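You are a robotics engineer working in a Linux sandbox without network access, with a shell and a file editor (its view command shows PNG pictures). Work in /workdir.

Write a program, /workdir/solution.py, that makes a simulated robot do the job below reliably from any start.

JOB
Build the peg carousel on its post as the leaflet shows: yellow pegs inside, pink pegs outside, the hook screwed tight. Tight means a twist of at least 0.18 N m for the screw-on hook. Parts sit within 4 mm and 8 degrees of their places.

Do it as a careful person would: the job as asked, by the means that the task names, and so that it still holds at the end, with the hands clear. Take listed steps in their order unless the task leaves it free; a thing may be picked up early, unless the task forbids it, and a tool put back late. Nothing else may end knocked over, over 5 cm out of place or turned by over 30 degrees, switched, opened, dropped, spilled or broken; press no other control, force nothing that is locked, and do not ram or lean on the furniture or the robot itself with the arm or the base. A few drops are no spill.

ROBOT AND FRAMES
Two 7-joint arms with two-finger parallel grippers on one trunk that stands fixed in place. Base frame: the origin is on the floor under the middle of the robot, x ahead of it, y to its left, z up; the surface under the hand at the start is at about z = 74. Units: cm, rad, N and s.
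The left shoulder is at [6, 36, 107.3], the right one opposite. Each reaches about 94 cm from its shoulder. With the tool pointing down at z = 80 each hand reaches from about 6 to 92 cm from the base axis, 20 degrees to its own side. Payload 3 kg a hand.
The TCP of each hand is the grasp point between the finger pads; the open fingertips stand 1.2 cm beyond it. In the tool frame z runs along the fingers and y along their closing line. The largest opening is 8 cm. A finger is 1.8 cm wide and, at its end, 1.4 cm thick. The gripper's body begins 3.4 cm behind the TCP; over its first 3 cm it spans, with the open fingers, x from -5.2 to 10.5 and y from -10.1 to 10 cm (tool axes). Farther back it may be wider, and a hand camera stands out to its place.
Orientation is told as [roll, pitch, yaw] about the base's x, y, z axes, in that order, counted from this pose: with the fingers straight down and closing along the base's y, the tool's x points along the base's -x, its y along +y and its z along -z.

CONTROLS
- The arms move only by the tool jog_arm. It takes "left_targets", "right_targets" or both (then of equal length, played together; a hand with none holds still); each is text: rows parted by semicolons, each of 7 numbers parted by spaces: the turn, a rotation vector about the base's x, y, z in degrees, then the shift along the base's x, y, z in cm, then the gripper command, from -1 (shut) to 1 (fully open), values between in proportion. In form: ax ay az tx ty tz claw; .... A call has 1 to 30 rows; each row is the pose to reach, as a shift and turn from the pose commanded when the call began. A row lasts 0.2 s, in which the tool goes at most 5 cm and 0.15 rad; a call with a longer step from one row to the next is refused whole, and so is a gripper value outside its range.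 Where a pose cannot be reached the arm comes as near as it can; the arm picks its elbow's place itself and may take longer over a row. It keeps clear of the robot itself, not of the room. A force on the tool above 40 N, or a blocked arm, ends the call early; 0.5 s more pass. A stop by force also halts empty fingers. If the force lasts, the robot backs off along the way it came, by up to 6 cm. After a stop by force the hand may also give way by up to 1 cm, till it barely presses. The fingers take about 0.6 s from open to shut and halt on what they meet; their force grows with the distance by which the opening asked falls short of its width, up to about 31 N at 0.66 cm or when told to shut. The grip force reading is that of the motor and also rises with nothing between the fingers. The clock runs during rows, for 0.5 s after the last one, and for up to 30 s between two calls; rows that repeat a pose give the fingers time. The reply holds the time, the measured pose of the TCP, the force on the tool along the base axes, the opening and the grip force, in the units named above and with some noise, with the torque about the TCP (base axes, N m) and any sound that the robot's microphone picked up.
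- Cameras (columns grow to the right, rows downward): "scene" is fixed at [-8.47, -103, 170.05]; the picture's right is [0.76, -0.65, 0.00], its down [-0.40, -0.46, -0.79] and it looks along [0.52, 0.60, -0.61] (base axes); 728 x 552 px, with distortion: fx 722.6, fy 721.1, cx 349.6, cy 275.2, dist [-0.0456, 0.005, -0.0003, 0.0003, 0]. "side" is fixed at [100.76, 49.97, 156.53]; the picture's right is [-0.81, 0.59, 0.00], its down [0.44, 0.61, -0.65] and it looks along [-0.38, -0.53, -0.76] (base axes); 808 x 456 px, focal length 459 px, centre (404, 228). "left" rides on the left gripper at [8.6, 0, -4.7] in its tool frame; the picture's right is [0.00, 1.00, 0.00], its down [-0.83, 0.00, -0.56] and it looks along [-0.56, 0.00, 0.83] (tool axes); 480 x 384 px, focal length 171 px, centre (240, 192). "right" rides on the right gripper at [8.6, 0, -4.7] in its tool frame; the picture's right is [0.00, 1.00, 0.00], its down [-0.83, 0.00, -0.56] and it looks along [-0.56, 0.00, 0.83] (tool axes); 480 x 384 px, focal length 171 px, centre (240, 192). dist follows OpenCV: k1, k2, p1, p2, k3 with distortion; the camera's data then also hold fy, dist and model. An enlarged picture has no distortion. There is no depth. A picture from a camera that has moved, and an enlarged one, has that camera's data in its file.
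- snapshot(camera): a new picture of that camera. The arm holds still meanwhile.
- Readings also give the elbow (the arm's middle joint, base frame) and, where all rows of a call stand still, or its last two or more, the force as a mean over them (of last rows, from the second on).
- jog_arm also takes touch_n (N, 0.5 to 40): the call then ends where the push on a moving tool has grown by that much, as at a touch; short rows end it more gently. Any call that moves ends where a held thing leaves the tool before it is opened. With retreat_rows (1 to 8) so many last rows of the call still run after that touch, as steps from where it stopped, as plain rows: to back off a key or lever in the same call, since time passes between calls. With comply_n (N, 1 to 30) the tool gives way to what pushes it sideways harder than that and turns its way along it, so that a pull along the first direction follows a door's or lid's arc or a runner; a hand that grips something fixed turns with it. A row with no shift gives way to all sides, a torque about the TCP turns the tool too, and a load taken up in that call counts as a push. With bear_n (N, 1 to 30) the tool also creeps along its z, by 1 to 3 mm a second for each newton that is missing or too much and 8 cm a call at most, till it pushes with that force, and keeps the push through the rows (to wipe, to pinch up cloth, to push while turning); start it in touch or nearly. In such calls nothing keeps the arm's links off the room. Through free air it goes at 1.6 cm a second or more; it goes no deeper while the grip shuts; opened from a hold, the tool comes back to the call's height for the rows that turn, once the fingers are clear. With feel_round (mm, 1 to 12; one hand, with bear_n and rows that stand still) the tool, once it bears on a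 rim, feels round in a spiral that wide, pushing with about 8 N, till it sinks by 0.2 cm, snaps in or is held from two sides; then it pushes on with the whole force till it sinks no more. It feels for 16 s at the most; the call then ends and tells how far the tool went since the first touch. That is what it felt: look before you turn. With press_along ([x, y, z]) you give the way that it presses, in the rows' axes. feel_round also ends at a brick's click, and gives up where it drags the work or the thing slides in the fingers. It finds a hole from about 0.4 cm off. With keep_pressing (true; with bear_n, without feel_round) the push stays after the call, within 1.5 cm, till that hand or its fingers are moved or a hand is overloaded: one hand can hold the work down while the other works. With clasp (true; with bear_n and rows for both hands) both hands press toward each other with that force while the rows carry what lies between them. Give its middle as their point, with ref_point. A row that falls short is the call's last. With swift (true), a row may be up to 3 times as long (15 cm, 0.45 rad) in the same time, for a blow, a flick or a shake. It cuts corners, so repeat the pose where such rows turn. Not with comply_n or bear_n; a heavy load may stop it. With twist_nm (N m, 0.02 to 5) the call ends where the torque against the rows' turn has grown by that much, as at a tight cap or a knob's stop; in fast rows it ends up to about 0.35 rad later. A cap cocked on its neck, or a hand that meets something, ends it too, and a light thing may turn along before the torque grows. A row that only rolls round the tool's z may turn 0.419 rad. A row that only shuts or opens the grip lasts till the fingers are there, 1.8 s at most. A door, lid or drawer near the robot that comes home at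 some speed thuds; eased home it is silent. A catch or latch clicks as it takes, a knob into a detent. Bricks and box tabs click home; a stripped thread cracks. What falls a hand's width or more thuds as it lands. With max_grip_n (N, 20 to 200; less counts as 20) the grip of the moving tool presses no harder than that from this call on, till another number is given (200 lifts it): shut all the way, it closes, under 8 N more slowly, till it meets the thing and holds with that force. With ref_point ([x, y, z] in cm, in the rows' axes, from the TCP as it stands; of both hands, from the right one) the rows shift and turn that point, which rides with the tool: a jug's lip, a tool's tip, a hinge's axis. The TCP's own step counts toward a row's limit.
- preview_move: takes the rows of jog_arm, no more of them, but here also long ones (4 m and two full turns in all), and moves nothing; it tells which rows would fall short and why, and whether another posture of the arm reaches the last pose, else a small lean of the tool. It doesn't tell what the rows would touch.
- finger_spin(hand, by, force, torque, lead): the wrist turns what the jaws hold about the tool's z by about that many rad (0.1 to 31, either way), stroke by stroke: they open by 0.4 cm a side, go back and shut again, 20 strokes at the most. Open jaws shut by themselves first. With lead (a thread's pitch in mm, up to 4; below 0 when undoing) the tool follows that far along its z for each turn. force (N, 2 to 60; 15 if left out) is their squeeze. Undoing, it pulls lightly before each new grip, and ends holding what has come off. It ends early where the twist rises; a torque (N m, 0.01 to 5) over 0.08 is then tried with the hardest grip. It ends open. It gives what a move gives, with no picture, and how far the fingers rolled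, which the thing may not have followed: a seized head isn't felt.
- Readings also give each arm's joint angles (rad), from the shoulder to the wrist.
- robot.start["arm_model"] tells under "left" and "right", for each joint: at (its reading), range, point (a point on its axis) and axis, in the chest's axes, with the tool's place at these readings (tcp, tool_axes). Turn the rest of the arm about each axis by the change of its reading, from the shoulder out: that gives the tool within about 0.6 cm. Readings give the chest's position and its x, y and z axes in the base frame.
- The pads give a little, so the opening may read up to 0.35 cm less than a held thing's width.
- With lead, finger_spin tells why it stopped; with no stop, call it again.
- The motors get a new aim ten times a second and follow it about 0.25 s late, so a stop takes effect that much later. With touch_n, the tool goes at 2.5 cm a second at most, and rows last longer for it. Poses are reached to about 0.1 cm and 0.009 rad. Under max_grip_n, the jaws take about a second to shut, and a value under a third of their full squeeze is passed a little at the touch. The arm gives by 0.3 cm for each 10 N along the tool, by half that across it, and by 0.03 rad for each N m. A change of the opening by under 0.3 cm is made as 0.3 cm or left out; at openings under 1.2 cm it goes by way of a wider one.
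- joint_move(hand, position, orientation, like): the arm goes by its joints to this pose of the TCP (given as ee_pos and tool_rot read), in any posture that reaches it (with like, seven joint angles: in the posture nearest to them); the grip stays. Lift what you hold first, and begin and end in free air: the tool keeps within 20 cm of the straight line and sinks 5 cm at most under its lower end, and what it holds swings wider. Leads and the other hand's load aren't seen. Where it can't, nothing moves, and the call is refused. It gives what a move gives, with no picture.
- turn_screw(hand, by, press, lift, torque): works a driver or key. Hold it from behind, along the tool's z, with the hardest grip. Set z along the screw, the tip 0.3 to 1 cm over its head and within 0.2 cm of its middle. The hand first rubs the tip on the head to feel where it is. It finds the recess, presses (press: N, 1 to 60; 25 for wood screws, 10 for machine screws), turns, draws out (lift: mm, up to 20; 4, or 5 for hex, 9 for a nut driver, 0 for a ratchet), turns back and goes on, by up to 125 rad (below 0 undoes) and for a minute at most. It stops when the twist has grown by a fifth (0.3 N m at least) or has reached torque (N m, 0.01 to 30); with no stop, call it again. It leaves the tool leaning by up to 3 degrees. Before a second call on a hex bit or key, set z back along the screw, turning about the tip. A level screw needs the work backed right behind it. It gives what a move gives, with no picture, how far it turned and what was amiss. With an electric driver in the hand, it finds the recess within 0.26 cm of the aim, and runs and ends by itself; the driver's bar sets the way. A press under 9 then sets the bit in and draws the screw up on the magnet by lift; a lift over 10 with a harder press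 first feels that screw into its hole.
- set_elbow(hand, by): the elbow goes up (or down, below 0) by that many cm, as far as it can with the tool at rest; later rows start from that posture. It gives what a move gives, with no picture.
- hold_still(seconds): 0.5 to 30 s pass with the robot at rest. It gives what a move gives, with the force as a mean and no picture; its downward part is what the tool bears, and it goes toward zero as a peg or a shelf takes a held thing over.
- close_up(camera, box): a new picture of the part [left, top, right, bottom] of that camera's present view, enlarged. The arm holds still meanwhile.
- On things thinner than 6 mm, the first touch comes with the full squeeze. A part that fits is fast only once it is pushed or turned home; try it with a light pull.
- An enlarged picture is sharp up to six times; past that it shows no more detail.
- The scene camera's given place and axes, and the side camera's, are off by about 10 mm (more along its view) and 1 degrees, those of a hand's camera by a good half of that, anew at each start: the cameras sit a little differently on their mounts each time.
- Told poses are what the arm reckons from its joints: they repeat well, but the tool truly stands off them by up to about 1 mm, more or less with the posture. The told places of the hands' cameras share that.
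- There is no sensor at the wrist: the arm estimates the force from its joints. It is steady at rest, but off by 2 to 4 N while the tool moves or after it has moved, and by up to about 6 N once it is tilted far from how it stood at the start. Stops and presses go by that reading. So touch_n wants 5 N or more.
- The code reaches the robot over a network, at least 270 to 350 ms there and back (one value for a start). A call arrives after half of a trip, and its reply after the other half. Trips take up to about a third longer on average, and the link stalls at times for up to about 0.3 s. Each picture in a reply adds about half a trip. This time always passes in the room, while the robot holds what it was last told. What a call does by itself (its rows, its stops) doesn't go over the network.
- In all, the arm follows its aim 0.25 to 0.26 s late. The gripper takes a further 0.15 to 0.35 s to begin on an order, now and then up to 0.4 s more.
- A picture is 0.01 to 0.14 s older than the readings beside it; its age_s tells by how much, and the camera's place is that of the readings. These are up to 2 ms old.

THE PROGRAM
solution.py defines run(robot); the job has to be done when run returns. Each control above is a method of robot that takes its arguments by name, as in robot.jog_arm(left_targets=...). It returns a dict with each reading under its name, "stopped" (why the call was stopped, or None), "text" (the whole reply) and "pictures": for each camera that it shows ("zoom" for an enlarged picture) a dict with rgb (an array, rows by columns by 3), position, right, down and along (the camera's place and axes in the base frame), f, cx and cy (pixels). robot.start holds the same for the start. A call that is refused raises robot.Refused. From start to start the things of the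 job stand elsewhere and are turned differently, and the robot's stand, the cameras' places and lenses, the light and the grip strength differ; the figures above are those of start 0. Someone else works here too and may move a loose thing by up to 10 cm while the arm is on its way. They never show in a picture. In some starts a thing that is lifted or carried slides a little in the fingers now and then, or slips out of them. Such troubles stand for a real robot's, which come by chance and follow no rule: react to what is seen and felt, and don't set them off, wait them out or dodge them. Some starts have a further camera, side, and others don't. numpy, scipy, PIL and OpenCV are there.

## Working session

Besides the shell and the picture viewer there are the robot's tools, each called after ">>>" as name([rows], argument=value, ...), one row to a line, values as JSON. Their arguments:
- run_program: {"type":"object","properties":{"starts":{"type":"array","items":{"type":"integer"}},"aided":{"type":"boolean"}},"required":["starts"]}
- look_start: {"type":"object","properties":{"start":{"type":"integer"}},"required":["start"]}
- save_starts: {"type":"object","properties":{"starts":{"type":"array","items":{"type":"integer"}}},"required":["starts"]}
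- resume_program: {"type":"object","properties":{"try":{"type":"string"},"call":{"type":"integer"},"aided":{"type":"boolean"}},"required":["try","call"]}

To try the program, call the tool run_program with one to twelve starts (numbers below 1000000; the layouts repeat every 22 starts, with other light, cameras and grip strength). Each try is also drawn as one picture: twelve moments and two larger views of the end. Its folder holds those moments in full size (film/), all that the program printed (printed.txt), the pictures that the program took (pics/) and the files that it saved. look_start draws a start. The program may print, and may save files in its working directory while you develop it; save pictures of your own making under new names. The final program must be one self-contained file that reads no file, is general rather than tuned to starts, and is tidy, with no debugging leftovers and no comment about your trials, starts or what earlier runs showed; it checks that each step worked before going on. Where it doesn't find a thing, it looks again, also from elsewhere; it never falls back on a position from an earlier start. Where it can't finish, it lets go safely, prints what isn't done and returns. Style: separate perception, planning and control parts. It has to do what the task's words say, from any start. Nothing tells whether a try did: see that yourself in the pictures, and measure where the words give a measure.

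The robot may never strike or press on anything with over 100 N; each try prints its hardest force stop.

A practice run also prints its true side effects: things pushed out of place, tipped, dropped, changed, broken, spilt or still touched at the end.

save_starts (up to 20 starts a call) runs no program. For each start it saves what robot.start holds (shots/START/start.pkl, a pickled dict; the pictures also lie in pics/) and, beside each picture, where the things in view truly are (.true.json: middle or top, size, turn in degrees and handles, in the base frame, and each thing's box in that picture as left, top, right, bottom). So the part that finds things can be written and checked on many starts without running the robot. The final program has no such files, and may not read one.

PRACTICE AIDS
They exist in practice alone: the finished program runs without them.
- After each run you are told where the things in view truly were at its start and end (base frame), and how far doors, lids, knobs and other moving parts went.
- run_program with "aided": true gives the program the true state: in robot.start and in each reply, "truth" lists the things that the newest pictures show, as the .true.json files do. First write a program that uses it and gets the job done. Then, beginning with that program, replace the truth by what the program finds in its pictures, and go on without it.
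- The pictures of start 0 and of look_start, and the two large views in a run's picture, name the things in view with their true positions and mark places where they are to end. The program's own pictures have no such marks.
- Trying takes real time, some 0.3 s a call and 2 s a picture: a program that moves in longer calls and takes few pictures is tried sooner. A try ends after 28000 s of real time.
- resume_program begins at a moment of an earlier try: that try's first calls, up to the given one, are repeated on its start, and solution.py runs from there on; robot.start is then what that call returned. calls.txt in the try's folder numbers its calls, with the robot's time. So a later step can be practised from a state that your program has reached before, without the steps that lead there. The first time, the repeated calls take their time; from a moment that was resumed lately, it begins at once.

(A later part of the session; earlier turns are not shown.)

```bash
cd /workdir && sed -n 381,731p src/g_plan.py
```

```text
            costs = np.where((body > 0.7) & (fingers > 0.05), 0.3 * np.maximum(2.2 - body, 0) + lean + blind, np.inf)
            free = np.isfinite(costs)
            costs[free] += self.strain(hold.hand, tools[free], Z * (fitting.entry + HOVER + 6), room)
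            best = {}
            for k in np.argsort(costs)[:(costs < 4).sum()]:
                carrier, place, number = options[k]
                if number not in best and (hold.part.shape is not HOOK or self.can_screw(hold.hand, tools[k])):
                    best[number] = Seat(carrier, place, tools[k], costs[k])
            return list(best.values())

        fitting, room = FITTINGS[hold.part.kind], self.room(hold.hand, hold.part)
        lean = angle_between(hold.grip[:3, 2], -Z)
        blind = 0.6 * (hold.part.shape is ARM and hold.grip[0, 0] > 0.5)
        if lean > fitting.lean or not self.scene.free_places(hold.part.kind):
            return []
        return self.remembered((hold.hand, hold.part.kind, *hold.grip.round(1).ravel()), work)

    def press(self, part, goal):
        """A hand, and the pose in which its shut fingers are on top of the part once that is home."""
        top = apply(goal, Z * (part.shape.corners[:, 2].max() + FINGER_REACH))
        tools = np.array([downward(top, yaw_of(goal) + yaw, pitch) for yaw in all_round(4) for pitch in (0, -0.2, 0.2)])
        options = []
        for hand in HANDS:
            room = self.room(hand, part)
            free = tools[(room.for_body(tools) > 0.7) & (finger_clearance(tools, 0, room.fine) > -0.2)]
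            costs = self.strain(hand, free, LIFT, room) + 20 * (1 + free[:, 2, 2])
            options += [(cost, hand, tool) for cost, tool in zip(costs, free) if np.isfinite(cost)]
        return min(options, key=lambda option: option[0])[1:] if options else None

    def can_screw(self, hand, tool):
        """Whether the wrist has a whole stroke clockwise left, and a little more."""
        chain = self.chains[hand]
        stroke = [pose(tool[:3, 3], rot(-Z * angle) @ tool[:3, :3]) for angle in np.linspace(0, STROKE + 0.3, 12)]
        postures = chain.follow(chain.best_postures(tool)[0][0], stroke)
        return postures is not None and abs(np.ptp(postures[:, 6]) - STROKE - 0.3) < 0.4

    def screwing_grips(self, hook, hands=HANDS):
        """Hands and tool poses on the top of the mounted hook's ring, the easiest first."""
        top = self.scene.the("hub").at[:3, 3] * (1, 1, 0) + Z * (hook.at[2, 3] + HOOK_TOP - 0.4)
        tools = np.array([downward(top, yaw_of(hook.at) + angle) for angle in (0, np.pi)])
        options = [(cost, hand, tool) for hand in hands
                   for tool, cost in zip(tools, self.strain(hand, tools, Z * 6, self.room(hand, hook))) if np.isfinite(cost)]
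        return [option[1:] for option in sorted(options, key=lambda option: option[0])]

    # Handing over

    def mounting_holds(self, hand, part):
        """Holds in which the hand could mount the part, with their costs."""
        def work():
            grips = grips_on(part.shape, np.eye(4), -PEG_HEAD if part.shape is PEG else -0.2, [np.pi / 2])
            holds = [(grip.cost, Hold(hand, part, grip.site, grip.tool)) for grip in grips]
            return [(cost + self.seats(hold)[0].cost, hold) for cost, hold in holds if self.seats(hold)]

        return self.remembered((hand, part.kind), work)

    def takeovers(self, hold):
        """Holds in which the other hand can take the part out of this one and mount it, with their costs."""
        return self.remembered((hold.hand, hold.part.kind, "takeovers", *hold.grip.round(1).ravel()),
                               lambda: beside(hold, all_spins(self.mounting_holds(OTHER[hold.hand], hold.part), 24)))

    def side_takeovers(self, hold):
        """Holds in which the other hand can take the part out of this one as if it lay on the table."""
        rest = kinds()[hold.part.kind].usual[0]
        holds = [(grip.cost, Hold(OTHER[hold.hand], hold.part, grip.site, inverse(rest) @ grip.tool))
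                 for grip in grips_on(hold.part.shape, rest, TABLE - 2) if grip.cost < 1]
        return beside(hold, all_spins(holds, 12))

    def relays(self, hold):
        """Such holds from which this hand can take the part back and mount it."""
        def work():
            options = self.side_takeovers(hold)[:40] if self.mounting_holds(hold.hand, hold.part) else []
            good = ((cost + self.takeovers(other)[0][0], other) for cost, other in options if self.takeovers(other))
            return sorted(itertools.islice(good, 4), key=lambda option: option[0])

        return self.remembered((hold.hand, hold.part.kind, "relays", *hold.grip.round(1).ravel()), work)

    def meeting(self, hold, other):
        """A pose of the part, low over the table and away from its edges, at which both hands can be on it; and a cost."""
        sides = hold.grip[:3, 2] - other.grip[:3, 2]
        both = hold.grip[:3, 2] + other.grip[:3, 2] + 0.01 * hold.grip[:3, 0]
        middle = pose((hold.grip[:3, 3] + other.grip[:3, 3]) / 2, frame(sides, both))
        toward = -np.pi / 2 if hold.hand == "left" else np.pi / 2
        turns = np.array([pose(axes=frame(heading(toward + swing), -Z) @ rot(Z * tilt)) @ inverse(middle)
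                          for swing in (0, -0.45, 0.45, -0.9, 0.9) for tilt in all_round(16)])
        turns = turns[np.maximum((turns @ hold.grip)[:, 2, 2], (turns @ other.grip)[:, 2, 2]) < 0.1 - 0.4 * np.linalg.norm(both)]
        places = self.scene.table.places(5, 6)
        places = places[np.abs(places[:, 1]) < 42]
        places = (places + Z * (TABLE + np.array([9, 13, 18, 24, 30]))[:, None, None]).reshape(-1, 3)
        reach = np.max([np.linalg.norm(places - chain.points[0], axis=1) for chain in self.chains.values()], axis=0)
        off_post = np.linalg.norm((places - self.scene.the("post").middle)[:, :2], axis=1)
        risks = 0.03 * (places[:, 2] - TABLE) + 0.08 * np.maximum(18 - self.scene.table.margin(places), 0) + 0.4 * (off_post < 19)
        risks += 0.03 * np.maximum(reach - 75, 0)
        best = (np.inf, None)
        for batch in np.array_split(np.argsort(risks)[:(reach < 98).sum()], 16):
            if len(batch) and len(turns) and risks[batch[0]] + 0.5 < best[0]:
                ats = along(np.tile(turns, (len(batch), 1, 1)), np.repeat(places[batch], len(turns), axis=0), [1])
                costs = self.meeting_costs(hold, other, ats) + np.repeat(risks[batch], len(turns))
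                best = min(best, (costs.min(), ats[costs.argmin()]), key=lambda option: option[0])
        return best

    def meeting_costs(self, hold, other, ats):
        room = Room(self.things, self.wall, np.empty((0, 3)))
        costs = np.where(room.for_load(ats, hold.part.shape.core) > 3, 0.0, np.inf)
        for each, share in itertools.product((hold, other), (0, 1)):
            free = np.flatnonzero(np.isfinite(costs))
            if len(free):
                tools = ats[free] @ each.grip @ pose(-Z * STAND_OFF * share)
                costs[free] += np.where(room.for_body(tools, False) > 2.5, 0, np.inf)
        for each in (hold, other):
            free = np.flatnonzero(np.isfinite(costs))
            tools = ats[free] @ each.grip
            costs[free] += self.strain(each.hand, tools, -STAND_OFF * tools[:, :3, 2], room)
        return costs

    def handover(self, hold, options):
        """For one of the (cost, hold) options: the other hand's hold, and the part's pose at the meeting."""
        for _, other in options[:4]:
            cost, at = self.meeting(hold, other)
            if cost < 6:
                return other, at
        return None

    def cost_to_mount(self, hold, handovers=1):
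        """Directly, or else with up to so many handovers."""
        if self.seats(hold):
            return self.seats(hold)[0].cost
        extra = 0.0 if hold.part.shape.rolls else 2.0
        options = (handovers > 0 and self.takeovers(hold)) or (handovers > 1 and self.relays(hold))
        return options[0][0] + extra if options else np.inf

    def pick_to_mount(self, parts):
        """A pick of one of the parts from which it can be mounted, with as few handovers as may be."""
        picks = (self.best_pick(parts, lambda hold: self.cost_to_mount(hold, handovers))
                 for handovers in range(parts[0].shape.rolls, 3))
        return next(filter(None, picks), None)

    # Moving things aside

    def when_finished(self, things):
        """A planner for these things with the whole carousel standing among them."""
        fixed = [thing for thing in things if thing.state != "mounted"]
        return self.among([*fixed, Thing("carousel", FINISHED_CAROUSEL, self.scene.the("post").at)])

    def easy_picks(self, part):
        return (pick for grade in (0, 1) for pick in self.graded_picks(part, grade) if pick.way[2] == LIFT[2] and pick.cost < 1.6)

    def off_post(self, part):
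        return np.linalg.norm((part.skin() - self.scene.the("post").middle)[:, :2], axis=1).min()

    def would_be_trapped(self):
        """The loose parts that the finished carousel would keep the hands from."""
        parts = self.scene.loose_parts()
        later = self.when_finished([thing for thing in self.things if thing not in parts])
        return [part for part in sorted(parts, key=self.off_post) if part.shape is not HUB
                and (self.off_post(part) < 15 or self.off_post(part) < 27 and not any(later.easy_picks(part)))]

    def cost_to_lay(self, hold):
        """A small cost for the hand that the part is best not left with."""
        return 0.5 * (hold.hand != ("left" if hold.part.shape.rolls else "right"))

    def blocker(self, parts):
        """A pick of a loose part that keeps the hands from one of these."""
        for part in parts:
            gaps = {other: other.distance(part.skin()).min() for other in near(part, self.scene.loose_parts(), 10)}
            close = [other for other in sorted(gaps, key=gaps.get) if gaps[other] < (10 if other.middle[2] > TABLE + 2 else 3.5)]
            for count in range(1, len(close) + 1):
                freed = self.among([thing for thing in self.things if thing not in close[:count]]).best_pick([part])
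                if freed and freed.cost < AWKWARD:
                    pick = self.best_pick([other for other in close[count - 1::-1] if len(other.lay_at) < 4])
                    if pick:
                        return pick
                    break
        return None

    def effort(self, hand, places):
        """A cost for how far out or close in these places are for a hand."""
        far = np.linalg.norm((places - self.chains[hand].points[0])[..., :2], axis=-1)
        return np.maximum(far - 64, 0) ** 2 / 200 + np.maximum(34 - far, 0) ** 2 / 50

    def confinement(self, places, round_post=27):
        """A cost for how near these places are to tall things, to the post and to the table's edge."""
        tall = np.min([thing.distance(places) for thing in self.things if thing.middle[2] > TABLE + 2.2], axis=0)
        off_post = np.linalg.norm((places - self.scene.the("post").middle)[:, :2], axis=1)
        return (0.1 * np.maximum(10 - tall, 0) + 0.05 * np.maximum(round_post - off_post, 0)
                + 0.05 * np.maximum(12 - self.scene.table.margin(places), 0))

    def laying(self, hold):
        """A pose to let go of the part in, on the table at the origin, in which the hand stands most upright."""
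        kind = kinds()[hold.part.kind]
        if kind.shape is PEG:
            slants = [(twisted(kind.usual[0], np.r_[0, 0, 0, Y * tilt], Z * TABLE), cost)
                      for tilt, cost in ((0, 0), (0.25, 0.06), (-0.25, 0.06), (0.5, 0.17), (-0.5, 0.17))]
            options = [(shifted(at, Z * (TABLE - lowest(at[None], PEG.corners)[0])) @ turn(Z * spin), cost)
                       for at, cost in slants for spin in all_round(24)]
        else:
            options = [(rest, cost) for rests, cost in ((kind.usual, 0), (kind.rare, 0.4)) for rest in rests]
        return min(options, key=lambda option: (option[0] @ hold.grip)[2, 2] + option[1])[0]

    def takers(self, part):
        """For each hand, the share of the free places that a part of this kind can get to once that hand picks it up."""
        counts = {}
        for hand in HANDS:
            mounter = OTHER[hand] if part.shape.rolls else hand
            if self.scene.free_places(part.kind):
                counts[hand] = max((len(self.seats(hold)) for _, hold in self.mounting_holds(mounter, part)), default=0)
            else:
                counts[hand] = np.linalg.norm(self.chains[mounter].points[0] - self.scene.the("post").middle) ** -3
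        return {hand: count / max(*counts.values(), 1e-9) for hand, count in counts.items()}

    def spot(self, hold):
        """A pick in reverse: where to lay the part so that it is out of the way and easy to go on with."""
        hand, part, scene = hold.hand, hold.part, self.scene
        places = scene.open_places(2.5, 4) + Z * (TABLE + 1)
        places = places[self.effort(hand, places) < 1.7]
        later = np.min([self.effort(each, places) + 2 * (1 - share) for each, share in self.takers(part).items()], axis=0)
        costs = 0.5 * self.effort(hand, places) + np.minimum(later, 3) + self.confinement(places)
        costs += 0.008 * np.linalg.norm(places - self.rig.tool(hand)[:3, 3], axis=1)
        costs += sum(np.linalg.norm(places - before, axis=1) < 7 for before in part.lay_at)
        turns = np.array([turn(Z * yaw) for yaw in all_round(12)]) @ self.laying(hold)
        outlines = places[:, None, None] * (1, 1, 0) + np.array([apply(at, part.shape.core[:10]) for at in turns])
        free = self.room(hand).tree.query(outlines, distance_upper_bound=5)[0].min(2)
        off_post = np.linalg.norm((outlines - scene.the("post").middle)[..., :2], axis=3).min(2)
        costs = costs[:, None] + 0.3 * np.maximum(4 - free, 0)
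        costs[(free < 1.6) | (off_post < 17.5) | (scene.table.margin(outlines).min(2) < 2.5)] = np.inf
        fallback = None
        for _ in range(16 if turns[0, 2, :3] @ hold.grip[:3, 2] < -0.4 else 0):
            best = costs.min(1).argmin()
            ats = [shifted(at, places[best] * (1, 1, 0)) for at in turns]
            for lay in self.lays(hold, ats, costs[best] - costs.min())[:3] if np.isfinite(costs.min()) else ():
                fallback = fallback or lay
                if self.can_go_on(part.moved(lay.tool @ inverse(hold.grip))):
                    return lay
            costs[np.linalg.norm(places - places[best], axis=1) < 5] += 0.7
        return fallback

    def lays(self, hold, ats, costs):
        """The ways to lay the part down at these poses, the best first."""
        tools, room = np.array(ats) @ hold.grip, self.room(hold.hand)
        opening = min(hold.site.width + LET_GO, MAX_OPENING)
        tools[:, 2, 3] = np.maximum(tools[:, 2, 3] + 0.05, TABLE + 0.15 + fingertip_depth(tools, opening))
        body = least(room.for_body(along(tools, LIFT, (0, 0.3, 1))), len(tools))
        fingers = finger_clearance(tools, opening, room.fine)
        costs = costs + self.strain(hold.hand, tools, LIFT, room)
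        costs += 0.3 * np.maximum(2.5 - body, 0) + 0.5 * np.maximum(1.5 - fingers, 0)
        return [Pick(hold, tools[k], opening, LIFT, costs[k]) for k in np.argsort(costs)
                if costs[k] < 3.5 and min(body[k], fingers[k]) > 0.6]

    def can_go_on(self, part):
        """Whether a part that lies so can be mounted, or, before its turn, be picked up beside the finished carousel."""
        if self.scene.free_places(part.kind):
            return self.best_pick([part], self.cost_to_mount, (0, 1)) is not None
        later, takers = self.remembered("later", lambda: self.when_finished(self.things)), self.takers(part)
        return any(takers[pick.hold.hand] > 0.5 for pick in later.easy_picks(part))

    # Pushing

    def stuck_parts(self):
        """The loose parts that no hand could pick up well, even with the others out of the way."""
        def work():
            bare = self.among([thing for thing in self.things if thing not in parts])
            picks = {part: bare.best_pick([part]) for part in parts}
            return [part for part, pick in picks.items() if pick is None or pick.cost > AWKWARD]

        parts = self.scene.loose_parts()
        return self.remembered("stuck", work)

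    def exposure(self, place):
        """A cost for how hard a part is to get at there."""
        round_post = 27 if self.scene.of("hub", "mounted") else 0
        return 2 * self.confinement(place[None], round_post)[0] + min(self.effort(hand, place) for hand in HANDS)

    def strokes(self, part):
        """Shifts that would take the part farther into the open, past the fixed things, each with a cost."""
        core, loose = apply(part.at, part.shape.core), self.scene.loose_parts()
        fixed = [thing for thing in near(part, self.things, 20) if thing not in loose]
        touching = min([0.3, *(thing.distance(core).min() for thing in fixed)])
        for angle, length in itertools.product(yaw_of(self.scene.the("rack").at) + all_round(16), (4, 8, 13, 19)):
            stroke = length * heading(angle)
            swept = np.vstack([core + share * stroke for share in np.linspace(0, 1, length)])
            cost = self.exposure(part.middle + stroke)
            if (cost < self.exposure(part.middle) + 0.2 and self.scene.table.margin(part.middle + stroke) > 9
                    and all(thing.distance(swept).min() > touching - 0.2 for thing in fixed)):
                shoved = sum(other.distance(swept).min() < 0.5 for other in near(part, loose, length))
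                yield cost + 0.03 * length + 0.4 * shoved, stroke

    def shoves(self, part, radius):
        """Lines for a pusher of that radius, each as a cost, a start behind the part and a stroke; the best first."""
        low = part.skin()[part.skin()[:, 2] < TABLE + 2.4] - part.middle
        options = []
        for cost, stroke in self.remembered((part, "strokes"), lambda: list(self.strokes(part))):
            ahead, aside, lines = unit(stroke), np.cross(Z, unit(stroke)), []
            for offset in np.arange(-3, 3.1, 0.3):
                off_line = np.abs(low @ aside - offset)
                if (off_line < 0.3).any():
                    back = (low[off_line < radius + 0.35] @ ahead).min() - radius - 0.55
                    run_up = (low[off_line < 0.65 * radius] @ ahead).min() - 0.7 * radius - back
                    start = (part.middle + back * ahead + offset * aside) * (1, 1, 0)
                    if self.room("left").fine_tree.query(start + Z * (TABLE + 0.8))[0] > 0.6 * radius + 0.3:
                        lines.append((cost + 0.5 * abs(offset) + 0.15 * run_up, start, stroke + run_up * ahead))
            options += sorted(lines, key=lambda line: line[0])[:2]
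        return sorted(options, key=lambda option: option[0])

    def push(self, parts, pushers):
        """A way to shove one of the parts, which can't be gripped, out into the open."""
        for part in parts:
            best = None
            for cost, start, stroke in self.shoves(part, pushers[0].radius)[:40]:
                if best and best.cost < cost + 0.7:
                    break
                pushes = [push for pusher in pushers for push in self.pushes(pusher, part, start, stroke, cost)]
                best = min([*pushes, *[best] * bool(best)], key=lambda push: push.cost, default=None)
            if best:
                return best
        return None

    def pushes(self, pusher, part, start, stroke, cost):
        """The turns in which a hand can set the pusher down at a place and take it along a stroke."""
        hand = pusher.hand
        room, fixed = self.room(hand), self.room(hand, *self.scene.loose_parts())
        tools, costs = self.remembered(pusher, lambda: pusher.turns(yaw_of(self.scene.the("rack").at)))
        tools = along(tools, start, [1])
        ways = np.where(tools[:, 2, 2:3] < -0.7, LIFT, -12 * tools[:, :3, 2])
        index = np.flatnonzero(self.within_reach(hand, tools) & self.within_reach(hand, along(tools, stroke, [1])))
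        for ahead, up in ((0, 0), (1, 0), (0.5, 0), (0.25, 0), (0.75, 0), *itertools.product((0, 1), (0.15, 0.4, 1))):
            for free in (lambda at: (fixed if ahead else room).for_load(at, pusher.points, True) > 0.2,
                         lambda at: room.for_body(at) > 0.5,
                         lambda at: finger_clearance(at, pusher.opening, fixed.fine) > 0.2):
                if len(index):
                    index = index[free(along(tools[index], ahead * stroke + up * ways[index], [1]))]
        index = index[np.argsort(costs[index])[:60]]
        ends = [self.strain(hand, along(tools[index], stroke, [ahead]), ways[index], room) for ahead in (0, 1)]
        return [Push(hand, part, tools[k], stroke, ways[k], cost + costs[k] + strain)
                for k, strain in zip(index, np.maximum(*ends)) if strain < 3]

    def head_hold(self, hand, peg):
        grip = grips_on(PEG, np.eye(4), -PEG_HEAD, [np.pi / 2])[0]
        return Hold(hand, peg, grip.site, grip.tool)

    def head_takeovers(self, hold):
        """Holds in which the other hand can take a peg out of this one to shove with it."""
        return beside(hold, all_spins([(0.0, self.head_hold(OTHER[hold.hand], hold.part))], 24))

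    def borrowing(self, parts, pegs):
        """A pick of one of the pegs with which, perhaps after a handover, a hand can shove one of the parts."""
        def onward(hold):
            hand = hold.hand if hold.endways else OTHER[hold.hand]
            push = self.remembered(("shove", hand), lambda: self.push(parts, [Pusher(hand, self.head_hold(hand, hold.part))]))
            options = push and ([(-1.0, hold)] if hold.endways else self.head_takeovers(hold))
            return push.cost + options[0][0] + 1 if options else np.inf

        return self.best_pick([peg for peg in pegs if peg not in parts], onward, (0, 1))
```

```bash
cd /workdir && cat src/e_kinematics.py dev/trace.py dev/st.py; ls runs | tail -8
```

```text
# ======================================================================================================================
# Planning, part 1: the arms' postures, and the room that the robot needs
# ======================================================================================================================

def rotation_errors(targets, actual):
    return Rotation.from_matrix(targets @ actual.transpose(0, 2, 1)).as_rotvec()


class Chain:
    """One arm's kinematics, for many postures at a time."""
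    EASY = np.array([0.0, 0.2, 0.0, 1.9, 0.0, 1.2, -0.78])
    STIFFNESS = np.array([0.05, 0.02, 0.3, 0.0, 0.12, 0.03, 0.02])
    STRAIGHT_ELBOW = 0.6
    FOREARM = np.array([(0, 0, 6.2), (0, 7.5, 6.2), (8, 8, 5.5), (15, 5.5, 6), (20, 1, 6.8), (26, 0, 7), (32, 0, 7.5)])
    BALL_SKIN = lathe([(np.sin(a), np.cos(a)) for a in np.linspace(-1.4, 1.4, 8)], 12).rings.reshape(-1, 3)

    def __init__(self, model, chest):
        self.zero = np.array(model["at"])
        self.low, self.high = np.array(model["range"]).T
        self.low[3] = max(self.low[3], self.STRAIGHT_ELBOW)
        self.points = apply(chest, model["point"])
        self.axes = unit(model["axis"]) @ chest[:3, :3].T
        self.tool = chest @ pose(model["tcp"], Rotation.from_matrix(np.transpose(model["tool_axes"])).as_matrix())
        self.cross = np.array([np.cross(np.eye(3), axis) for axis in self.axes])

    def forward(self, q):
        """Joint axes, points on them, and tool poses."""
        change = np.atleast_2d(q) - self.zero
        axes, points = np.empty((2, len(change), 7, 3))
        link = np.tile(np.eye(4), (len(change), 1, 1))
        step = link.copy()
        for i, cross in enumerate(self.cross):
            axes[:, i] = link[:, :3, :3] @ self.axes[i]
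            points[:, i] = link[:, :3, :3] @ self.points[i] + link[:, :3, 3]
            angle = change[:, i, None, None]
            step[:, :3, :3] = np.eye(3) + np.sin(angle) * cross + (1 - np.cos(angle)) * (cross @ cross)
            step[:, :3, 3] = self.points[i] - step[:, :3, :3] @ self.points[i]
            link = link @ step
        return axes, points, link @ self.tool

    def strain(self, q):
        """A cost for awkward postures and for nearness to the joints' limits, with its gradient."""
        low, high = np.maximum(self.low + 0.4 - q, 0), np.maximum(q - self.high + 0.4, 0)
        cost = (self.STIFFNESS * (q - self.EASY) ** 2 + 12 * (low ** 2 + high ** 2)).sum(-1)
        return cost, 2 * self.STIFFNESS * (q - self.EASY) + 24 * (high - low)

    def solve(self, targets, seeds, rounds=12, relax=0.0):
        """Postures near the seeds that reach the targets, and whether each does."""
        q = np.array(seeds, float).reshape(-1, 7)
        targets = np.broadcast_to(targets, (len(q), 4, 4))
        for left in range(rounds, -1, -1):
            axes, points, tools = self.forward(q)
            error = np.hstack([(targets[:, :3, 3] - tools[:, :3, 3]) / 30, rotation_errors(targets[:, :3, :3], tools[:, :3, :3])])
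            if not left:
                break
            slope = np.concatenate([np.cross(axes, tools[:, None, :3, 3] - points) / 30, axes], axis=2)
            wish = (-relax * (left > 4) * self.strain(q)[1]).clip(-0.15, 0.15)
            rest = error - np.einsum("nij,ni->nj", slope, wish)
            square = slope.transpose(0, 2, 1) @ slope + 1e-3 * np.eye(6)
            step = wish + (slope @ np.linalg.solve(square, rest[..., None]))[..., 0]
            q = (q + step / np.maximum(np.abs(step).max(1, keepdims=True) / 0.4, 1)).clip(self.low + 0.05, self.high - 0.05)
        return q, np.abs(error).max(1) < 0.005

    def best_postures(self, targets, near=None, nearness=0.15):
        """For each target the easiest posture and its cost, which is infinite where there is none."""
        targets = np.reshape(targets, (-1, 4, 4))
        seeds = [self.EASY + (swing, 0, -swing, 0, 0, 0, roll) for swing in (0, -0.9, 0.9) for roll in (-2, 0, 2)]
        seeds = np.array(seeds + ([] if near is None else [near]))
        q, reached = self.solve(np.repeat(targets, len(seeds), axis=0), np.tile(seeds, (len(targets), 1)), 32, 0.5)
        cost = self.strain(q)[0] + (0 if near is None else nearness * np.abs(q - near).max(1))
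        cost = np.where(reached, cost, np.inf).reshape(len(targets), -1)
        best = cost.argmin(1)
        rows = np.arange(len(targets))
        return q.reshape(len(targets), -1, 7)[rows, best], cost[rows, best]

    def follow(self, q, targets):
        """The postures along a series of near poses, starting from q; None where the arm can't follow."""
        out = []
        for target in targets:
            found, reached = self.solve(target, q, 9, 0.1)
            if not reached[0] or np.abs(found[0] - q).max() > 1.2:
                return None
            q = found[0]
            out.append(q)
        return np.array(out)

    def balls(self, q):
        """Middles and radii of balls that enclose the upper arm, the forearm and the wrist."""
        axes, points, tools = self.forward(q)
        shoulder, upper, elbow, wrist, flange = (points[:, i] for i in (1, 2, 3, 5, 6))
        middles = [shoulder + share * (upper - shoulder) for share in (0.4, 0.7, 1.0)] + [elbow]
        backward = axes[:, 4] * np.sign(axes[0, 4] @ (elbow - wrist)[0])
        middles += [wrist + back * backward - aside * axes[:, 5] for back, aside, _ in self.FOREARM]
        middles += [flange - 10.7 * tools[:, :3, 2]]
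        return np.stack(middles, axis=1), np.array([8, 8, 9, 10, *self.FOREARM[:, 2], 6.5])

    def skin(self, q):
        """Points round the arm and the column that it stands on, with a margin."""
        middles, radii = self.balls(q)
        middles = np.vstack([middles[0], self.points[1] - Z * np.arange(0, 31, 10)[:, None]])
        return (middles[:, None] + np.r_[radii + 2, [12.5] * 4][:, None, None] * self.BALL_SKIN).reshape(-1, 3)


class BodyField:
    """Distances from the gripper's body, looked up in a grid."""
    LOW, HIGH, CELL, FAR = np.array([-10, -15, -29]), np.array([16, 15, 1.5]), 0.25, 4.0

    def __init__(self):
        xs, ys, zs = (np.arange(a, b + 0.01, self.CELL) for a, b in zip(self.LOW, self.HIGH))
        plane = np.stack(np.meshgrid(ys, zs, indexing="ij"), -1).reshape(-1, 2)
        slices = [GRIPPER_BODY.distance(np.column_stack([np.full(len(plane), x), plane])) for x in xs]
        self.grid = np.minimum(np.reshape(slices, (len(xs), len(ys), len(zs))), self.FAR).astype(np.float32)
        self.top = np.array(self.grid.shape) - 1

    def __call__(self, points):
        cell = ((points - self.LOW.astype(np.float32)) / np.float32(self.CELL) + np.float32(0.5)).astype(np.int32)
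        return self.grid[tuple(cell[..., i].clip(0, self.top[i]) for i in range(3))]


@lru_cache(None)
def body_field():
    return BodyField()


def in_tool_frames(tools, points):
    return (points.astype(np.float32) - tools[:, None, :3, 3].astype(np.float32)) @ tools[:, :3, :3].astype(np.float32)


def batches(tools, points):
    size = max(1, 400000 // max(len(points), 1))
    return [slice(start, start + size) for start in range(0, len(tools), size)]


def near_tools(tools, points, reach):
    places = tools[:, :3, 3]
    return points[((points > places.min(0) - reach) & (points < places.max(0) + reach)).all(1)]


def body_clearance(tools, points):
    """For each tool pose, how near the gripper's body comes to any of the points (4 cm at most)."""
    points = near_tools(tools, points, 30)
    if not len(points):
        return np.full(len(tools), BodyField.FAR)
    return np.concatenate([body_field()(in_tool_frames(tools[part], points)).min(1) for part in batches(tools, points)])


def finger_clearance(tools, openings, points):
    """For each tool pose, how near the fingers come to any of the points (3 cm at most)."""
    points = near_tools(tools, points, 10)
    openings = np.broadcast_to(openings, len(tools))
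    out = np.full(len(tools), 3.0)
    for part in batches(tools, points) if len(points) else ():
        local = in_tool_frames(tools[part], points)
        x, y, z = np.abs(local[..., 0]), np.abs(local[..., 1]) - openings[part, None].astype(np.float32) / 2, local[..., 2]
        thickness = np.minimum(1.42 + 0.34 * (FINGER_REACH - z), 2.56)
        outside = np.maximum(np.maximum(x - 0.95, np.maximum(-y, y - thickness)), np.maximum(z - FINGER_REACH, -3.4 - z))
        out[part] = np.minimum(outside.min(1), 3.0)
    return out


def fingertip_depth(tools, openings):
    """How far the fingers reach below the TCP."""
    up, half = tools[:, 2, :3], np.asarray(openings) / 2
    tip = np.abs(up[:, 0]) * 0.8 + np.abs(up[:, 1]) * (half + 1.42) - up[:, 2] * FINGER_REACH
    knuckle = np.abs(up[:, 0]) * 1.05 + np.abs(up[:, 1]) * (half + 2.56) + up[:, 2] * 2.15
    return np.maximum(tip, knuckle)
# dev wrapper: logs the skills' calls, and dumps the state before each move
import functools,traceback,copy
np.set_printoptions(precision=2,suppress=True,linewidth=200); LOG=[]; T0=time.time()
def log(*a):
    line=' '.join(str(x) for x in a); LOG.append(line); open('log.txt','a').write(line+'\n')
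CALLS=[0]
class Counted:
    def __init__(s,r): s._r=r; s.start=r.start; s.Refused=r.Refused
    def __getattr__(s,n):
        f=getattr(s._r,n)
        def g(**k):
            CALLS[0]+=1; r=f(**k)
            if r.get('stopped'): log('      #%d stop'%CALLS[0],n,r['stopped'][:130],*[(np.round(r[h+'_ee_pos'],1).tolist(),np.round(r[h+'_wrist_force']).tolist()) for h in HANDS if h+'_targets' in k])
            if n=='set_elbow': log('      elbow',k['hand'],round(k['by'],1),np.round(r[k['hand']+'_elbow']).tolist(),np.round(r[k['hand']+'_joint angles'],1).tolist())
            if n=='preview_move' and 'short' in r['text']: log('      preview',r['text'][:260])
            for key in r:
                if 'sound' in key or 'hear' in key: log('      sound',r[key])
            return r
        return g
def brief(x):
    if isinstance(x,Pick): return '%s %s site%s %s tilt%.0f open%.1f cost%.2f'%(x.hold.hand,x.hold.part.kind,x.hold.site.point,x.tool[:3,3],np.degrees(angle_between(x.tool[:3,2],-Z)),x.opening,x.cost)
    if isinstance(x,Push): return '%s %s %s from %s by %s tilt%.0f cost%.2f'%(x.hand,x.part.kind,x.part.middle,x.tool[:3,3],x.stroke,np.degrees(angle_between(x.tool[:3,2],-Z)),x.cost)
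    if isinstance(x,Seat): return 'on %s %s tilt%.0f cost%.2f'%(x.carrier.kind,x.tool[:3,3],np.degrees(angle_between(x.tool[:3,2],-Z)),x.cost)
    if isinstance(x,Hold): return 'to %s %s'%(x.hand,x.grip[:3,3])
    if isinstance(x,np.ndarray) and x.shape==(4,4): return str(x[:3,3])
    return str(x)[:40]
def traced(cls,name):
    f=getattr(cls,name)
    def g(self,*a,**k):
        log('#%d t%.0f r%.0f'%(CALLS[0],self.rig.reading['t'],time.time()-T0),name,*[brief(x) for x in a])
        try: return f(self,*a,**k)
        except Trouble as e: log('   !!',e); raise
    setattr(cls,name,g)
for _n in ('survey','search','pick','push','put_down','hand_over','mount','screw_hook','inspect','turn_carousel','press_home'): traced(Worker,_n)
_locate=locate; DETAIL=[False]
def locate(thing,views,*a,**k):
    b=thing.at; r=_locate(thing,views,*a,**k)
    if sys._getframe(1).f_code.co_name in('refit','see_in_hand'): log('      #%d %s %s agree %.2f moved %s tilt %.1f turn %.1f'%(CALLS[0],sys._getframe(1).f_code.co_name,thing.kind,r,thing.at[:3,3]-b[:3,3],np.degrees(angle_between(thing.at[:3,2],b[:3,2])),np.degrees(gap(thing.at,b)[1])))
    return r
_tw=Worker.twist_held
def _twist(self,h):
    o=self.rig.opening(h); r=_tw(self,h); log('      twist %.2f yaw %.0f z %.2f open %.2f'%(r,np.degrees(self.rig.reading[h+'_tool_rot'][2]),self.rig.tool(h)[2,3],o)); return r
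Worker.twist_held=_twist
_top=Scene.twist_on_post
def _top2(self):
    r=_top(self); hub=self.the("post").at@FITTINGS["hub"].places[0]
    log('      twist_on_post %.1f'%np.degrees(r),[round(float(np.degrees(np.angle(complex(*apply(inverse(hub)@a.at,X*10.8)[:2])**6))/6),1) for a in self.of('arm')]); return r
Scene.twist_on_post=_top2
_shut=Rig.shut
def _shut2(self,h):
    r=_shut(self,h)
    if sys._getframe(1).f_code.co_name!='grip_ring': log('      shut %.2f force %.1f'%(r,self.reading[h+'_finger_force']),self.force(h))
    return r
Rig.shut=_shut2
def freeze(job):
    w=job.worker; S=w.scene
    return dict(call=CALLS[0],things=[(t.kind,t.at.copy(),t.state) for t in S.things],table=S.table and (S.table.low,S.table.high),cams={h:(c.correction,c.grey) for h,c in w.rig.cameras.items()},claws=dict(w.rig.claws),
      hold=w.hold and (w.hold.hand,S.things.index(w.hold.part),SITES[w.hold.part.shape].index(w.hold.site),w.hold.grip.copy(),w.hold.unsure),flags={k:getattr(job,k) for k in('surveyed','tight','trued','checked','purpose')},last=w.last_seen,
      reading={k:v for k,v in w.rig.reading.items() if k!='pictures'})
def thaw(job,d):
    w=job.worker; S=w.scene
    S.things=[Thing(k,kinds()[k].shape,at.copy(),kinds()[k].colour,state=st) for k,at,st in d['things']]
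    S.table=Table.__new__(Table); S.table.low,S.table.high=d['table']
    for h,(c,g) in d['cams'].items(): w.rig.cameras[h].correction,w.rig.cameras[h].grey=c,g
    w.rig.claws=dict(d['claws']); w.last_seen=d['last']; job.__dict__.update(d['flags'])
    if d['hold']: h,i,s,g,u=d['hold']; p=S.things[i]; w.hold=Hold(h,p,SITES[p.shape][s],g,u)
STATES=[]
_nm=Job.next_move
class Halt(BaseException): pass
STOP=[lambda job:False]
def _next(self):
    STATES.append(freeze(self)); pickle.dump(STATES,open('states.pkl','wb'))
    if STOP[0](self): raise Halt
    try: return _nm(self)
    except (Trouble,Halt): raise
    except Exception: log('   !! BUG',traceback.format_exc()[-700:]); raise
Job.next_move=_next
def states(run): return pickle.load(open(_g.glob('/workdir/runs/%s*/states.pkl'%run)[0],'rb'))
def dev_run(robot,resume=None):
    if resume: robot.start['pictures']=Fake(0).start['pictures']
    job=Job(Counted(robot))
    if resume: d=[s for s in states(resume[0]) if s['call']==resume[1]][-1]; thaw(job,d); CALLS[0]=d['call']
    try: job.do(); job.wind_up()
    except Halt: pass
    except Exception: print(traceback.format_exc()[-900:])
    STATES.append(freeze(job)); pickle.dump(STATES,open('states.pkl','wb'))
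    print('undone',job.undone()[:2],'real %.0f s'%(time.time()-T0))
    return job
import sys; _a=sys.argv; sys.argv=['x']
exec(open('/workdir/dev/why.py').read().split("if __name__=='__main__':\n    for n in map")[0]); sys.argv=_a
def at(run,call=None):
    """the job as it stood at a move boundary of a run"""
    ss=states(run); d=ss[-1] if call is None else [s for s in ss if s['call']==call][-1]
    job=Job(Fake(int(run.split('start')[1])%22)); thaw(job,d); job.worker.rig.reading=d['reading']; return job
031_start42
032_start23
032_start30
032_start34
032_start46
032_start48
032_start54
032_start64
```

```bash
cd /workdir && for s in 48 34 30; do echo "=== $s"; awk '/screw_hook/{f=1} f{print} /inspect/{if(f)exit}' runs/032_start$s/log.txt | cut -c1-150 | awk 'BEGIN{p=""} {if($1=="twist"){printf "%s/%s/%s ", $2,$4,$6; p=1} else {if(p)print ""; p=""; print}}' | cut -c1-900; done
```

```text
=== 48
#503 t985 r1050 screw_hook
      #506 refit hook agree 0.87 moved [-0.18 -0.11  0.01] tilt 0.6 turn 0.6
0.02/18/95.59 
      #520 refit hook agree 0.87 moved [ 0.02  0.26 -0.06] tilt 0.8 turn 0.9
   !! the hook isn't screwed down
#520 t1025 r1078 screw_hook
      elbow right 13.2 [21.0, -37.0, 136.0] [-0.4, 0.3, 0.7, 2.0, -0.2, 1.0, 0.1]
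      #525 refit hook agree 0.88 moved [-0.1   0.01  0.09] tilt 0.6 turn 0.7
-0.01/-72/95.66 0.04/-147/95.77 0.01/-147/95.76 0.00/-147/95.76 -0.02/-147/95.77 -0.01/-147/95.77 0.03/-147/95.78 0.00/-147/95.73 -0.02/-147/95.73 0.01/-147/95.73 -0.01/-147/95.73 -0.01/-147/95.73 -0.03/-147/95.74 0.01/-147/95.77 0.01/-147/95.77 0.04/-147/95.78 -0.01/-147/95.78 0.02/-147/95.78 0.00/-147/95.78 -0.01/-147/95.78 0.00/-147/95.79 0.01/-147/95.79 0.02/-147/95.79 0.00/-147/95.79 0.04/-147/95.79 0.02/-57/95.67 0.00/-92/95.63 0.02/18/95.58 
      #678 refit hook agree 0.86 moved [-0.06 -0.03 -0.1 ] tilt 1.2 turn 1.8
   !! the hook isn't screwed down
#678 t1292 r1307 screw_hook
      elbow right 12.3 [21.0, -37.0, 136.0] [-0.5, 0.3, 0.8, 2.0, -0.2, 1.0, 0.1]
      #683 refit hook agree 0.87 moved [-0.14  0.07  0.09] tilt 0.6 turn 0.7
0.01/-72/95.31 -0.03/-147/95.42 -0.01/-147/95.32 0.01/-147/95.32 0.02/-147/95.31 0.00/-147/95.31 0.01/-147/95.31 0.00/-147/95.30 0.00/-147/95.31 0.07/-147/95.30 0.00/-147/95.31 0.01/-147/95.31 0.01/-147/95.31 -0.03/-147/95.31 -0.01/-147/95.29 0.04/-147/95.29 0.03/-147/95.30 0.03/-147/95.30 -0.01/-147/95.29 0.03/-147/95.31 -0.01/-147/95.31 0.02/-147/95.30 -0.01/-147/95.30 0.02/-147/95.30 0.01/-147/95.30 0.08/-57/95.26 
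      #819 stop jog_arm stopped in row 9 (right hand): the torque grew by the amount asked; the commanded pose is now the measured one ([63.0, -20.6, 
0.00/-83/95.22 0.03/-92/95.22 0.02/18/95.18 
      #841 refit hook agree 0.89 moved [-0.02 -0.16 -0.22] tilt 1.2 turn 1.6
   !! the hook isn't screwed down
#841 t1566 r1562 screw_hook
      elbow right 10.4 [22.0, -38.0, 136.0] [-0.5, 0.3, 0.8, 2.0, -0.3, 1.0, 0.1]
      #846 refit hook agree 0.86 moved [-0.11  0.01  0.03] tilt 0.7 turn 0.9
      #850 stop jog_arm stopped in row 26 (right hand): the torque grew by the amount asked; the commanded pose is now the measured one ([63.0, -20.2,
0.01/-61/95.11 
      #855 stop jog_arm stopped in row 10 (right hand): the torque grew by the amount asked; the commanded pose is now the measured one ([63.1, -20.2,
0.05/-87/95.06 
      #860 stop jog_arm stopped in row 2 (right hand): the torque grew by the amount asked; the commanded pose is now the measured one ([63.1, -20.2, 
0.07/-88/95.06 
      #865 stop jog_arm stopped in row 2 (right hand): the torque grew by the amount asked; the commanded pose is now the measured one ([63.1, -20.2, 
0.21/-89/95.06 
      #870 stop jog_arm stopped in row 1 (right hand): the torque grew by the amount asked; the commanded pose is now the measured one ([63.0, -20.2, 
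0.23/-89/95.06 
      #875 stop jog_arm stopped in row 1 (right hand): the torque grew by the amount asked; the commanded pose is now the measured one ([63.1, -20.2, 
0.28/-90/95.07 
      #880 stop jog_arm stopped in row 1 (right hand): the torque grew by the amount asked; the commanded pose is now the measured one ([63.1, -20.2, 
0.37/-91/95.07 
      #886 refit hook agree 0.87 moved [-0.16  0.28 -0.01] tilt 0.6 turn 8.5
#886 t1643 r1658 inspect
=== 34
#516 t1001 r1088 screw_hook
      #519 refit hook agree 0.90 moved [-0.04  0.01 -0.04] tilt 0.1 turn 0.2
0.03/1/95.71 -0.06/-17/95.67 
      #535 stop jog_arm stopped in row 5 (right hand): the torque grew by the amount asked; the commanded pose is now the measured one ([58.0, -25.1, 
0.00/151/95.63 0.02/129/95.62 
      #548 refit hook agree 0.89 moved [-0.15  0.   -0.01] tilt 0.3 turn 0.7
   !! the hook isn't screwed down
#548 t1069 r1142 screw_hook
      elbow right 15.7 [17.0, -41.0, 138.0] [-1.2, 0.2, 1.5, 2.2, -0.3, 0.9, -1.8]
      #552 refit hook agree 0.85 moved [-0.04 -0.03 -0.03] tilt 0.3 turn 0.4
-0.01/45/95.48 
      #566 refit hook agree 0.89 moved [-0.04 -0.03  0.05] tilt 0.1 turn 0.3
   !! the hook isn't screwed down
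#566 t1110 r1169 screw_hook
      elbow right 4.0 [16.0, -40.0, 138.0] [-1.2, 0.2, 1.4, 2.2, -0.2, 0.9, -0.4]
      #571 refit hook agree 0.91 moved [-0.01 -0.01 -0.01] tilt 0.2 turn 0.8
0.03/-45/95.36 0.02/-122/95.32 
      #587 stop jog_arm stopped in row 4 (right hand): the torque grew by the amount asked; the commanded pose is now the measured one ([58.0, -25.2, 
-0.02/48/95.36 0.13/-42/95.30 0.01/-44/95.30 
      #602 stop jog_arm stopped in row 8 (right hand): the torque grew by the amount asked; the commanded pose is now the measured one ([58.0, -25.2, 
0.01/-64/95.29 0.01/-74/95.29 
      #614 stop jog_arm stopped in row 25 (right hand): the torque grew by the amount asked; the commanded pose is now the measured one ([58.0, -25.1,
-0.01/25/95.25 0.01/21/95.25 
      #629 refit hook agree 0.89 moved [ 0.02  0.05 -0.04] tilt 0.4 turn 0.4
   !! the hook isn't screwed down
#629 t1250 r1294 screw_hook
      elbow right 2.4 [16.0, -39.0, 138.0] [-1.1, 0.2, 1.4, 2.2, -0.2, 0.9, -0.0]
      #634 refit hook agree 0.88 moved [-0.01 -0.   -0.  ] tilt 0.1 turn 0.1
0.00/-69/95.13 -0.03/-155/95.10 0.10/-155/95.16 0.06/-155/95.17 0.05/-155/95.16 -0.01/-156/95.17 0.16/-66/95.12 0.01/-69/95.12 
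      #680 stop jog_arm stopped in row 8 (right hand): the torque grew by the amount asked; the commanded pose is now the measured one ([58.4, -25.7, 
0.04/-93/95.11 
      #685 stop jog_arm stopped in row 3 (right hand): the torque grew by the amount asked; the commanded pose is now the measured one ([58.3, -25.7, 
0.19/-102/95.10 
      #692 stop jog_arm stopped in row 1 (right hand): the torque grew by the amount asked; the commanded pose is now the measured one ([57.9, -24.6, 
0.18/77/95.05 
      #697 stop jog_arm stopped in row 1 (right hand): the torque grew by the amount asked; the commanded pose is now the measured one ([58.0, -24.6, 
0.19/75/95.06 
      #702 stop jog_arm stopped in row 1 (right hand): the torque grew by the amount asked; the commanded pose is now the measured one ([58.0, -24.6, 
0.14/74/95.08 
      #707 stop jog_arm stopped in row 1 (right hand): the torque grew by the amount asked; the commanded pose is now the measured one ([58.1, -24.6, 
0.22/73/95.08 
      #712 stop jog_arm stopped in row 1 (right hand): the torque grew by the amount asked; the commanded pose is now the measured one ([58.1, -24.6, 
0.23/73/95.09 
      #717 stop jog_arm stopped in row 1 (right hand): the torque grew by the amount asked; the commanded pose is now the measured one ([58.1, -24.6, 
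0.25/72/95.10 
      #722 stop jog_arm stopped in row 1 (right hand): the torque grew by the amount asked; the commanded pose is now the measured one ([58.1, -24.6, 
0.24/72/95.10 
      #727 stop jog_arm stopped in row 1 (right hand): the torque grew by the amount asked; the commanded pose is now the measured one ([58.1, -24.6, 
0.21/72/95.11 
      #732 stop jog_arm stopped in row 1 (right hand): the torque grew by the amount asked; the commanded pose is now the measured one ([58.1, -24.6, 
0.25/71/95.11 
      #737 stop jog_arm stopped in row 1 (right hand): the torque grew by the amount asked; the commanded pose is now the measured one ([58.1, -24.6, 
0.31/71/95.11 
      #742 stop jog_arm stopped in row 1 (right hand): the torque grew by the amount asked; the commanded pose is now the measured one ([58.1, -24.6, 
0.23/71/95.11 
      #747 stop jog_arm stopped in row 1 (right hand): the torque grew by the amount asked; the commanded pose is now the measured one ([58.1, -24.6, 
0.32/70/95.12 
      #753 refit hook agree 0.88 moved [ 0.28 -0.37 -0.17] tilt 2.0 turn 8.3
#753 t1470 r1555 inspect
=== 30
#637 t1227 r1264 screw_hook
      #640 refit hook agree 0.83 moved [-0.02  0.02 -0.  ] tilt 0.4 turn 0.6
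0.00/17/95.51 -0.01/14/95.51 0.01/-177/95.53 
      #664 refit hook agree 0.81 moved [-0.16  0.18  0.01] tilt 0.8 turn 1.8
   !! the hook isn't screwed down
#664 t1280 r1309 screw_hook
      elbow right 9.8 [26.0, -35.0, 133.0] [-0.2, 0.4, 0.6, 1.7, -0.3, 1.1, 0.4]
      #669 refit hook agree 0.86 moved [ 0.06 -0.05 -0.04] tilt 0.5 turn 1.2
-0.04/-86/95.48 -0.07/-138/95.42 0.01/-138/95.43 0.02/-138/95.43 0.01/-138/95.43 0.01/-138/95.44 0.02/-138/95.44 -0.01/-138/95.44 0.01/-138/95.44 -0.01/-138/95.44 -0.02/-138/95.44 0.00/-138/95.44 0.00/-138/95.45 0.03/-139/95.45 -0.01/-139/95.45 0.01/-138/95.45 -0.05/-138/95.45 0.04/-138/95.35 0.05/-138/95.43 -0.01/-138/95.43 0.00/-138/95.44 -0.01/-138/95.44 0.04/-138/95.45 0.00/-138/95.45 0.00/-138/95.45 0.00/-138/95.45 -0.01/-138/95.46 -0.01/-138/95.46 0.00/-138/95.46 -0.03/-138/95.42 0.00/-138/95.42 -0.01/-138/95.43 -0.01/-138/95.43 0.02/-138/95.43 -0.01/-138/95.44 0.00/-138/95.44 0.01/-138/95.45 -0.01/-138/95.45 0.01/-138/95.45 0.05/-138/95.45 0.00/-138/95.45 -0.01/-138/95.46 -0.02/-138/95.46 -0.01/-138/95.46 -0.03/-138/95.43 0.00/-138/95.43 0.01/-138/95.43 0.00/-138/95.43 0.01/-138/95.44 0.00/-138/95.44 0.01/-138/95.44 0.02/-138/95.44 -0.02/-138/95.45 -0.01/-138/95.45 0.02/-138/95.45
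      #1027 refit hook agree 0.81 moved [-0.04  0.18  0.02] tilt 0.5 turn 0.7
   !! the hook isn't screwed down
#1027 t1815 r1783 screw_hook
      elbow right 18.0 [26.0, -34.0, 133.0] [-0.1, 0.4, 0.5, 1.7, -0.2, 1.1, -0.1]
      #1032 refit hook agree 0.88 moved [ 0.02 -0.11 -0.14] tilt 0.4 turn 0.5
-0.03/-58/95.15 0.00/-138/95.15 -0.02/-138/95.15 0.01/-138/95.16 -0.01/-138/95.17 0.03/-138/95.07 0.01/-138/95.07 0.00/-138/95.07 0.00/-138/95.07 0.00/-138/95.07 0.07/-138/95.07 -0.01/-138/95.07 0.02/-138/95.08 0.01/-138/95.08 0.05/-48/95.03 0.03/-81/94.99 0.07/33/94.92 
      #1130 refit hook agree 0.81 moved [-0.24  0.23 -0.09] tilt 0.8 turn 0.9
   !! the hook isn't screwed down
#1130 t2002 r1952 screw_hook
      elbow right 17.2 [26.0, -34.0, 133.0] [-0.1, 0.4, 0.5, 1.7, -0.2, 1.0, -0.1]
      #1135 refit hook agree 0.87 moved [ 0.01 -0.04 -0.01] tilt 0.6 turn 0.6
0.12/-56/94.97 0.08/-59/94.97 
      #1149 stop jog_arm stopped in row 3 (right hand): the torque grew by the amount asked; the commanded pose is now the measured one ([67.9, -15.0,
0.06/-67/94.97 
      #1154 stop jog_arm stopped in row 8 (right hand): the torque grew by the amount asked; the commanded pose is now the measured one ([68.0, -15.0,
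0.07/-87/94.97 
      #1159 stop jog_arm stopped in row 2 (right hand): the torque grew by the amount asked; the commanded pose is now the measured one ([68.0, -15.0,
0.21/-89/94.97 
      #1164 stop jog_arm stopped in row 1 (right hand): the torque grew by the amount asked; the commanded pose is now the measured one ([68.0, -15.0,
0.26/-89/94.97 
      #1169 stop jog_arm stopped in row 1 (right hand): the torque grew by the amount asked; the commanded pose is now the measured one ([68.0, -15.0,
0.24/-89/94.97 
      #1174 stop jog_arm stopped in row 1 (right hand): the torque grew by the amount asked; the commanded pose is now the measured one ([68.0, -15.0,
0.30/-90/94.97 
      #1179 stop jog_arm stopped in row 1 (right hand): the torque grew by the amount asked; the commanded pose is now the measured one ([68.0, -15.0,
0.26/-90/94.97 
      #1184 stop jog_arm stopped in row 1 (right hand): the torque grew by the amount asked; the commanded pose is now the measured one ([68.0, -15.0,
0.23/-90/94.97 
      #1189 stop jog_arm stopped in row 1 (right hand): the torque grew by the amount asked; the commanded pose is now the measured one ([68.0, -15.0,
0.28/-91/94.97 
      #1194 stop jog_arm stopped in row 1 (right hand): the torque grew by the amount asked; the commanded pose is now the measured one ([68.0, -15.0,
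0.34/-92/94.97 
      #1200 refit hook agree 0.88 moved [-0.19  0.08  0.  ] tilt 0.2 turn 9.8
#1200 t2115 r2097 inspect
```

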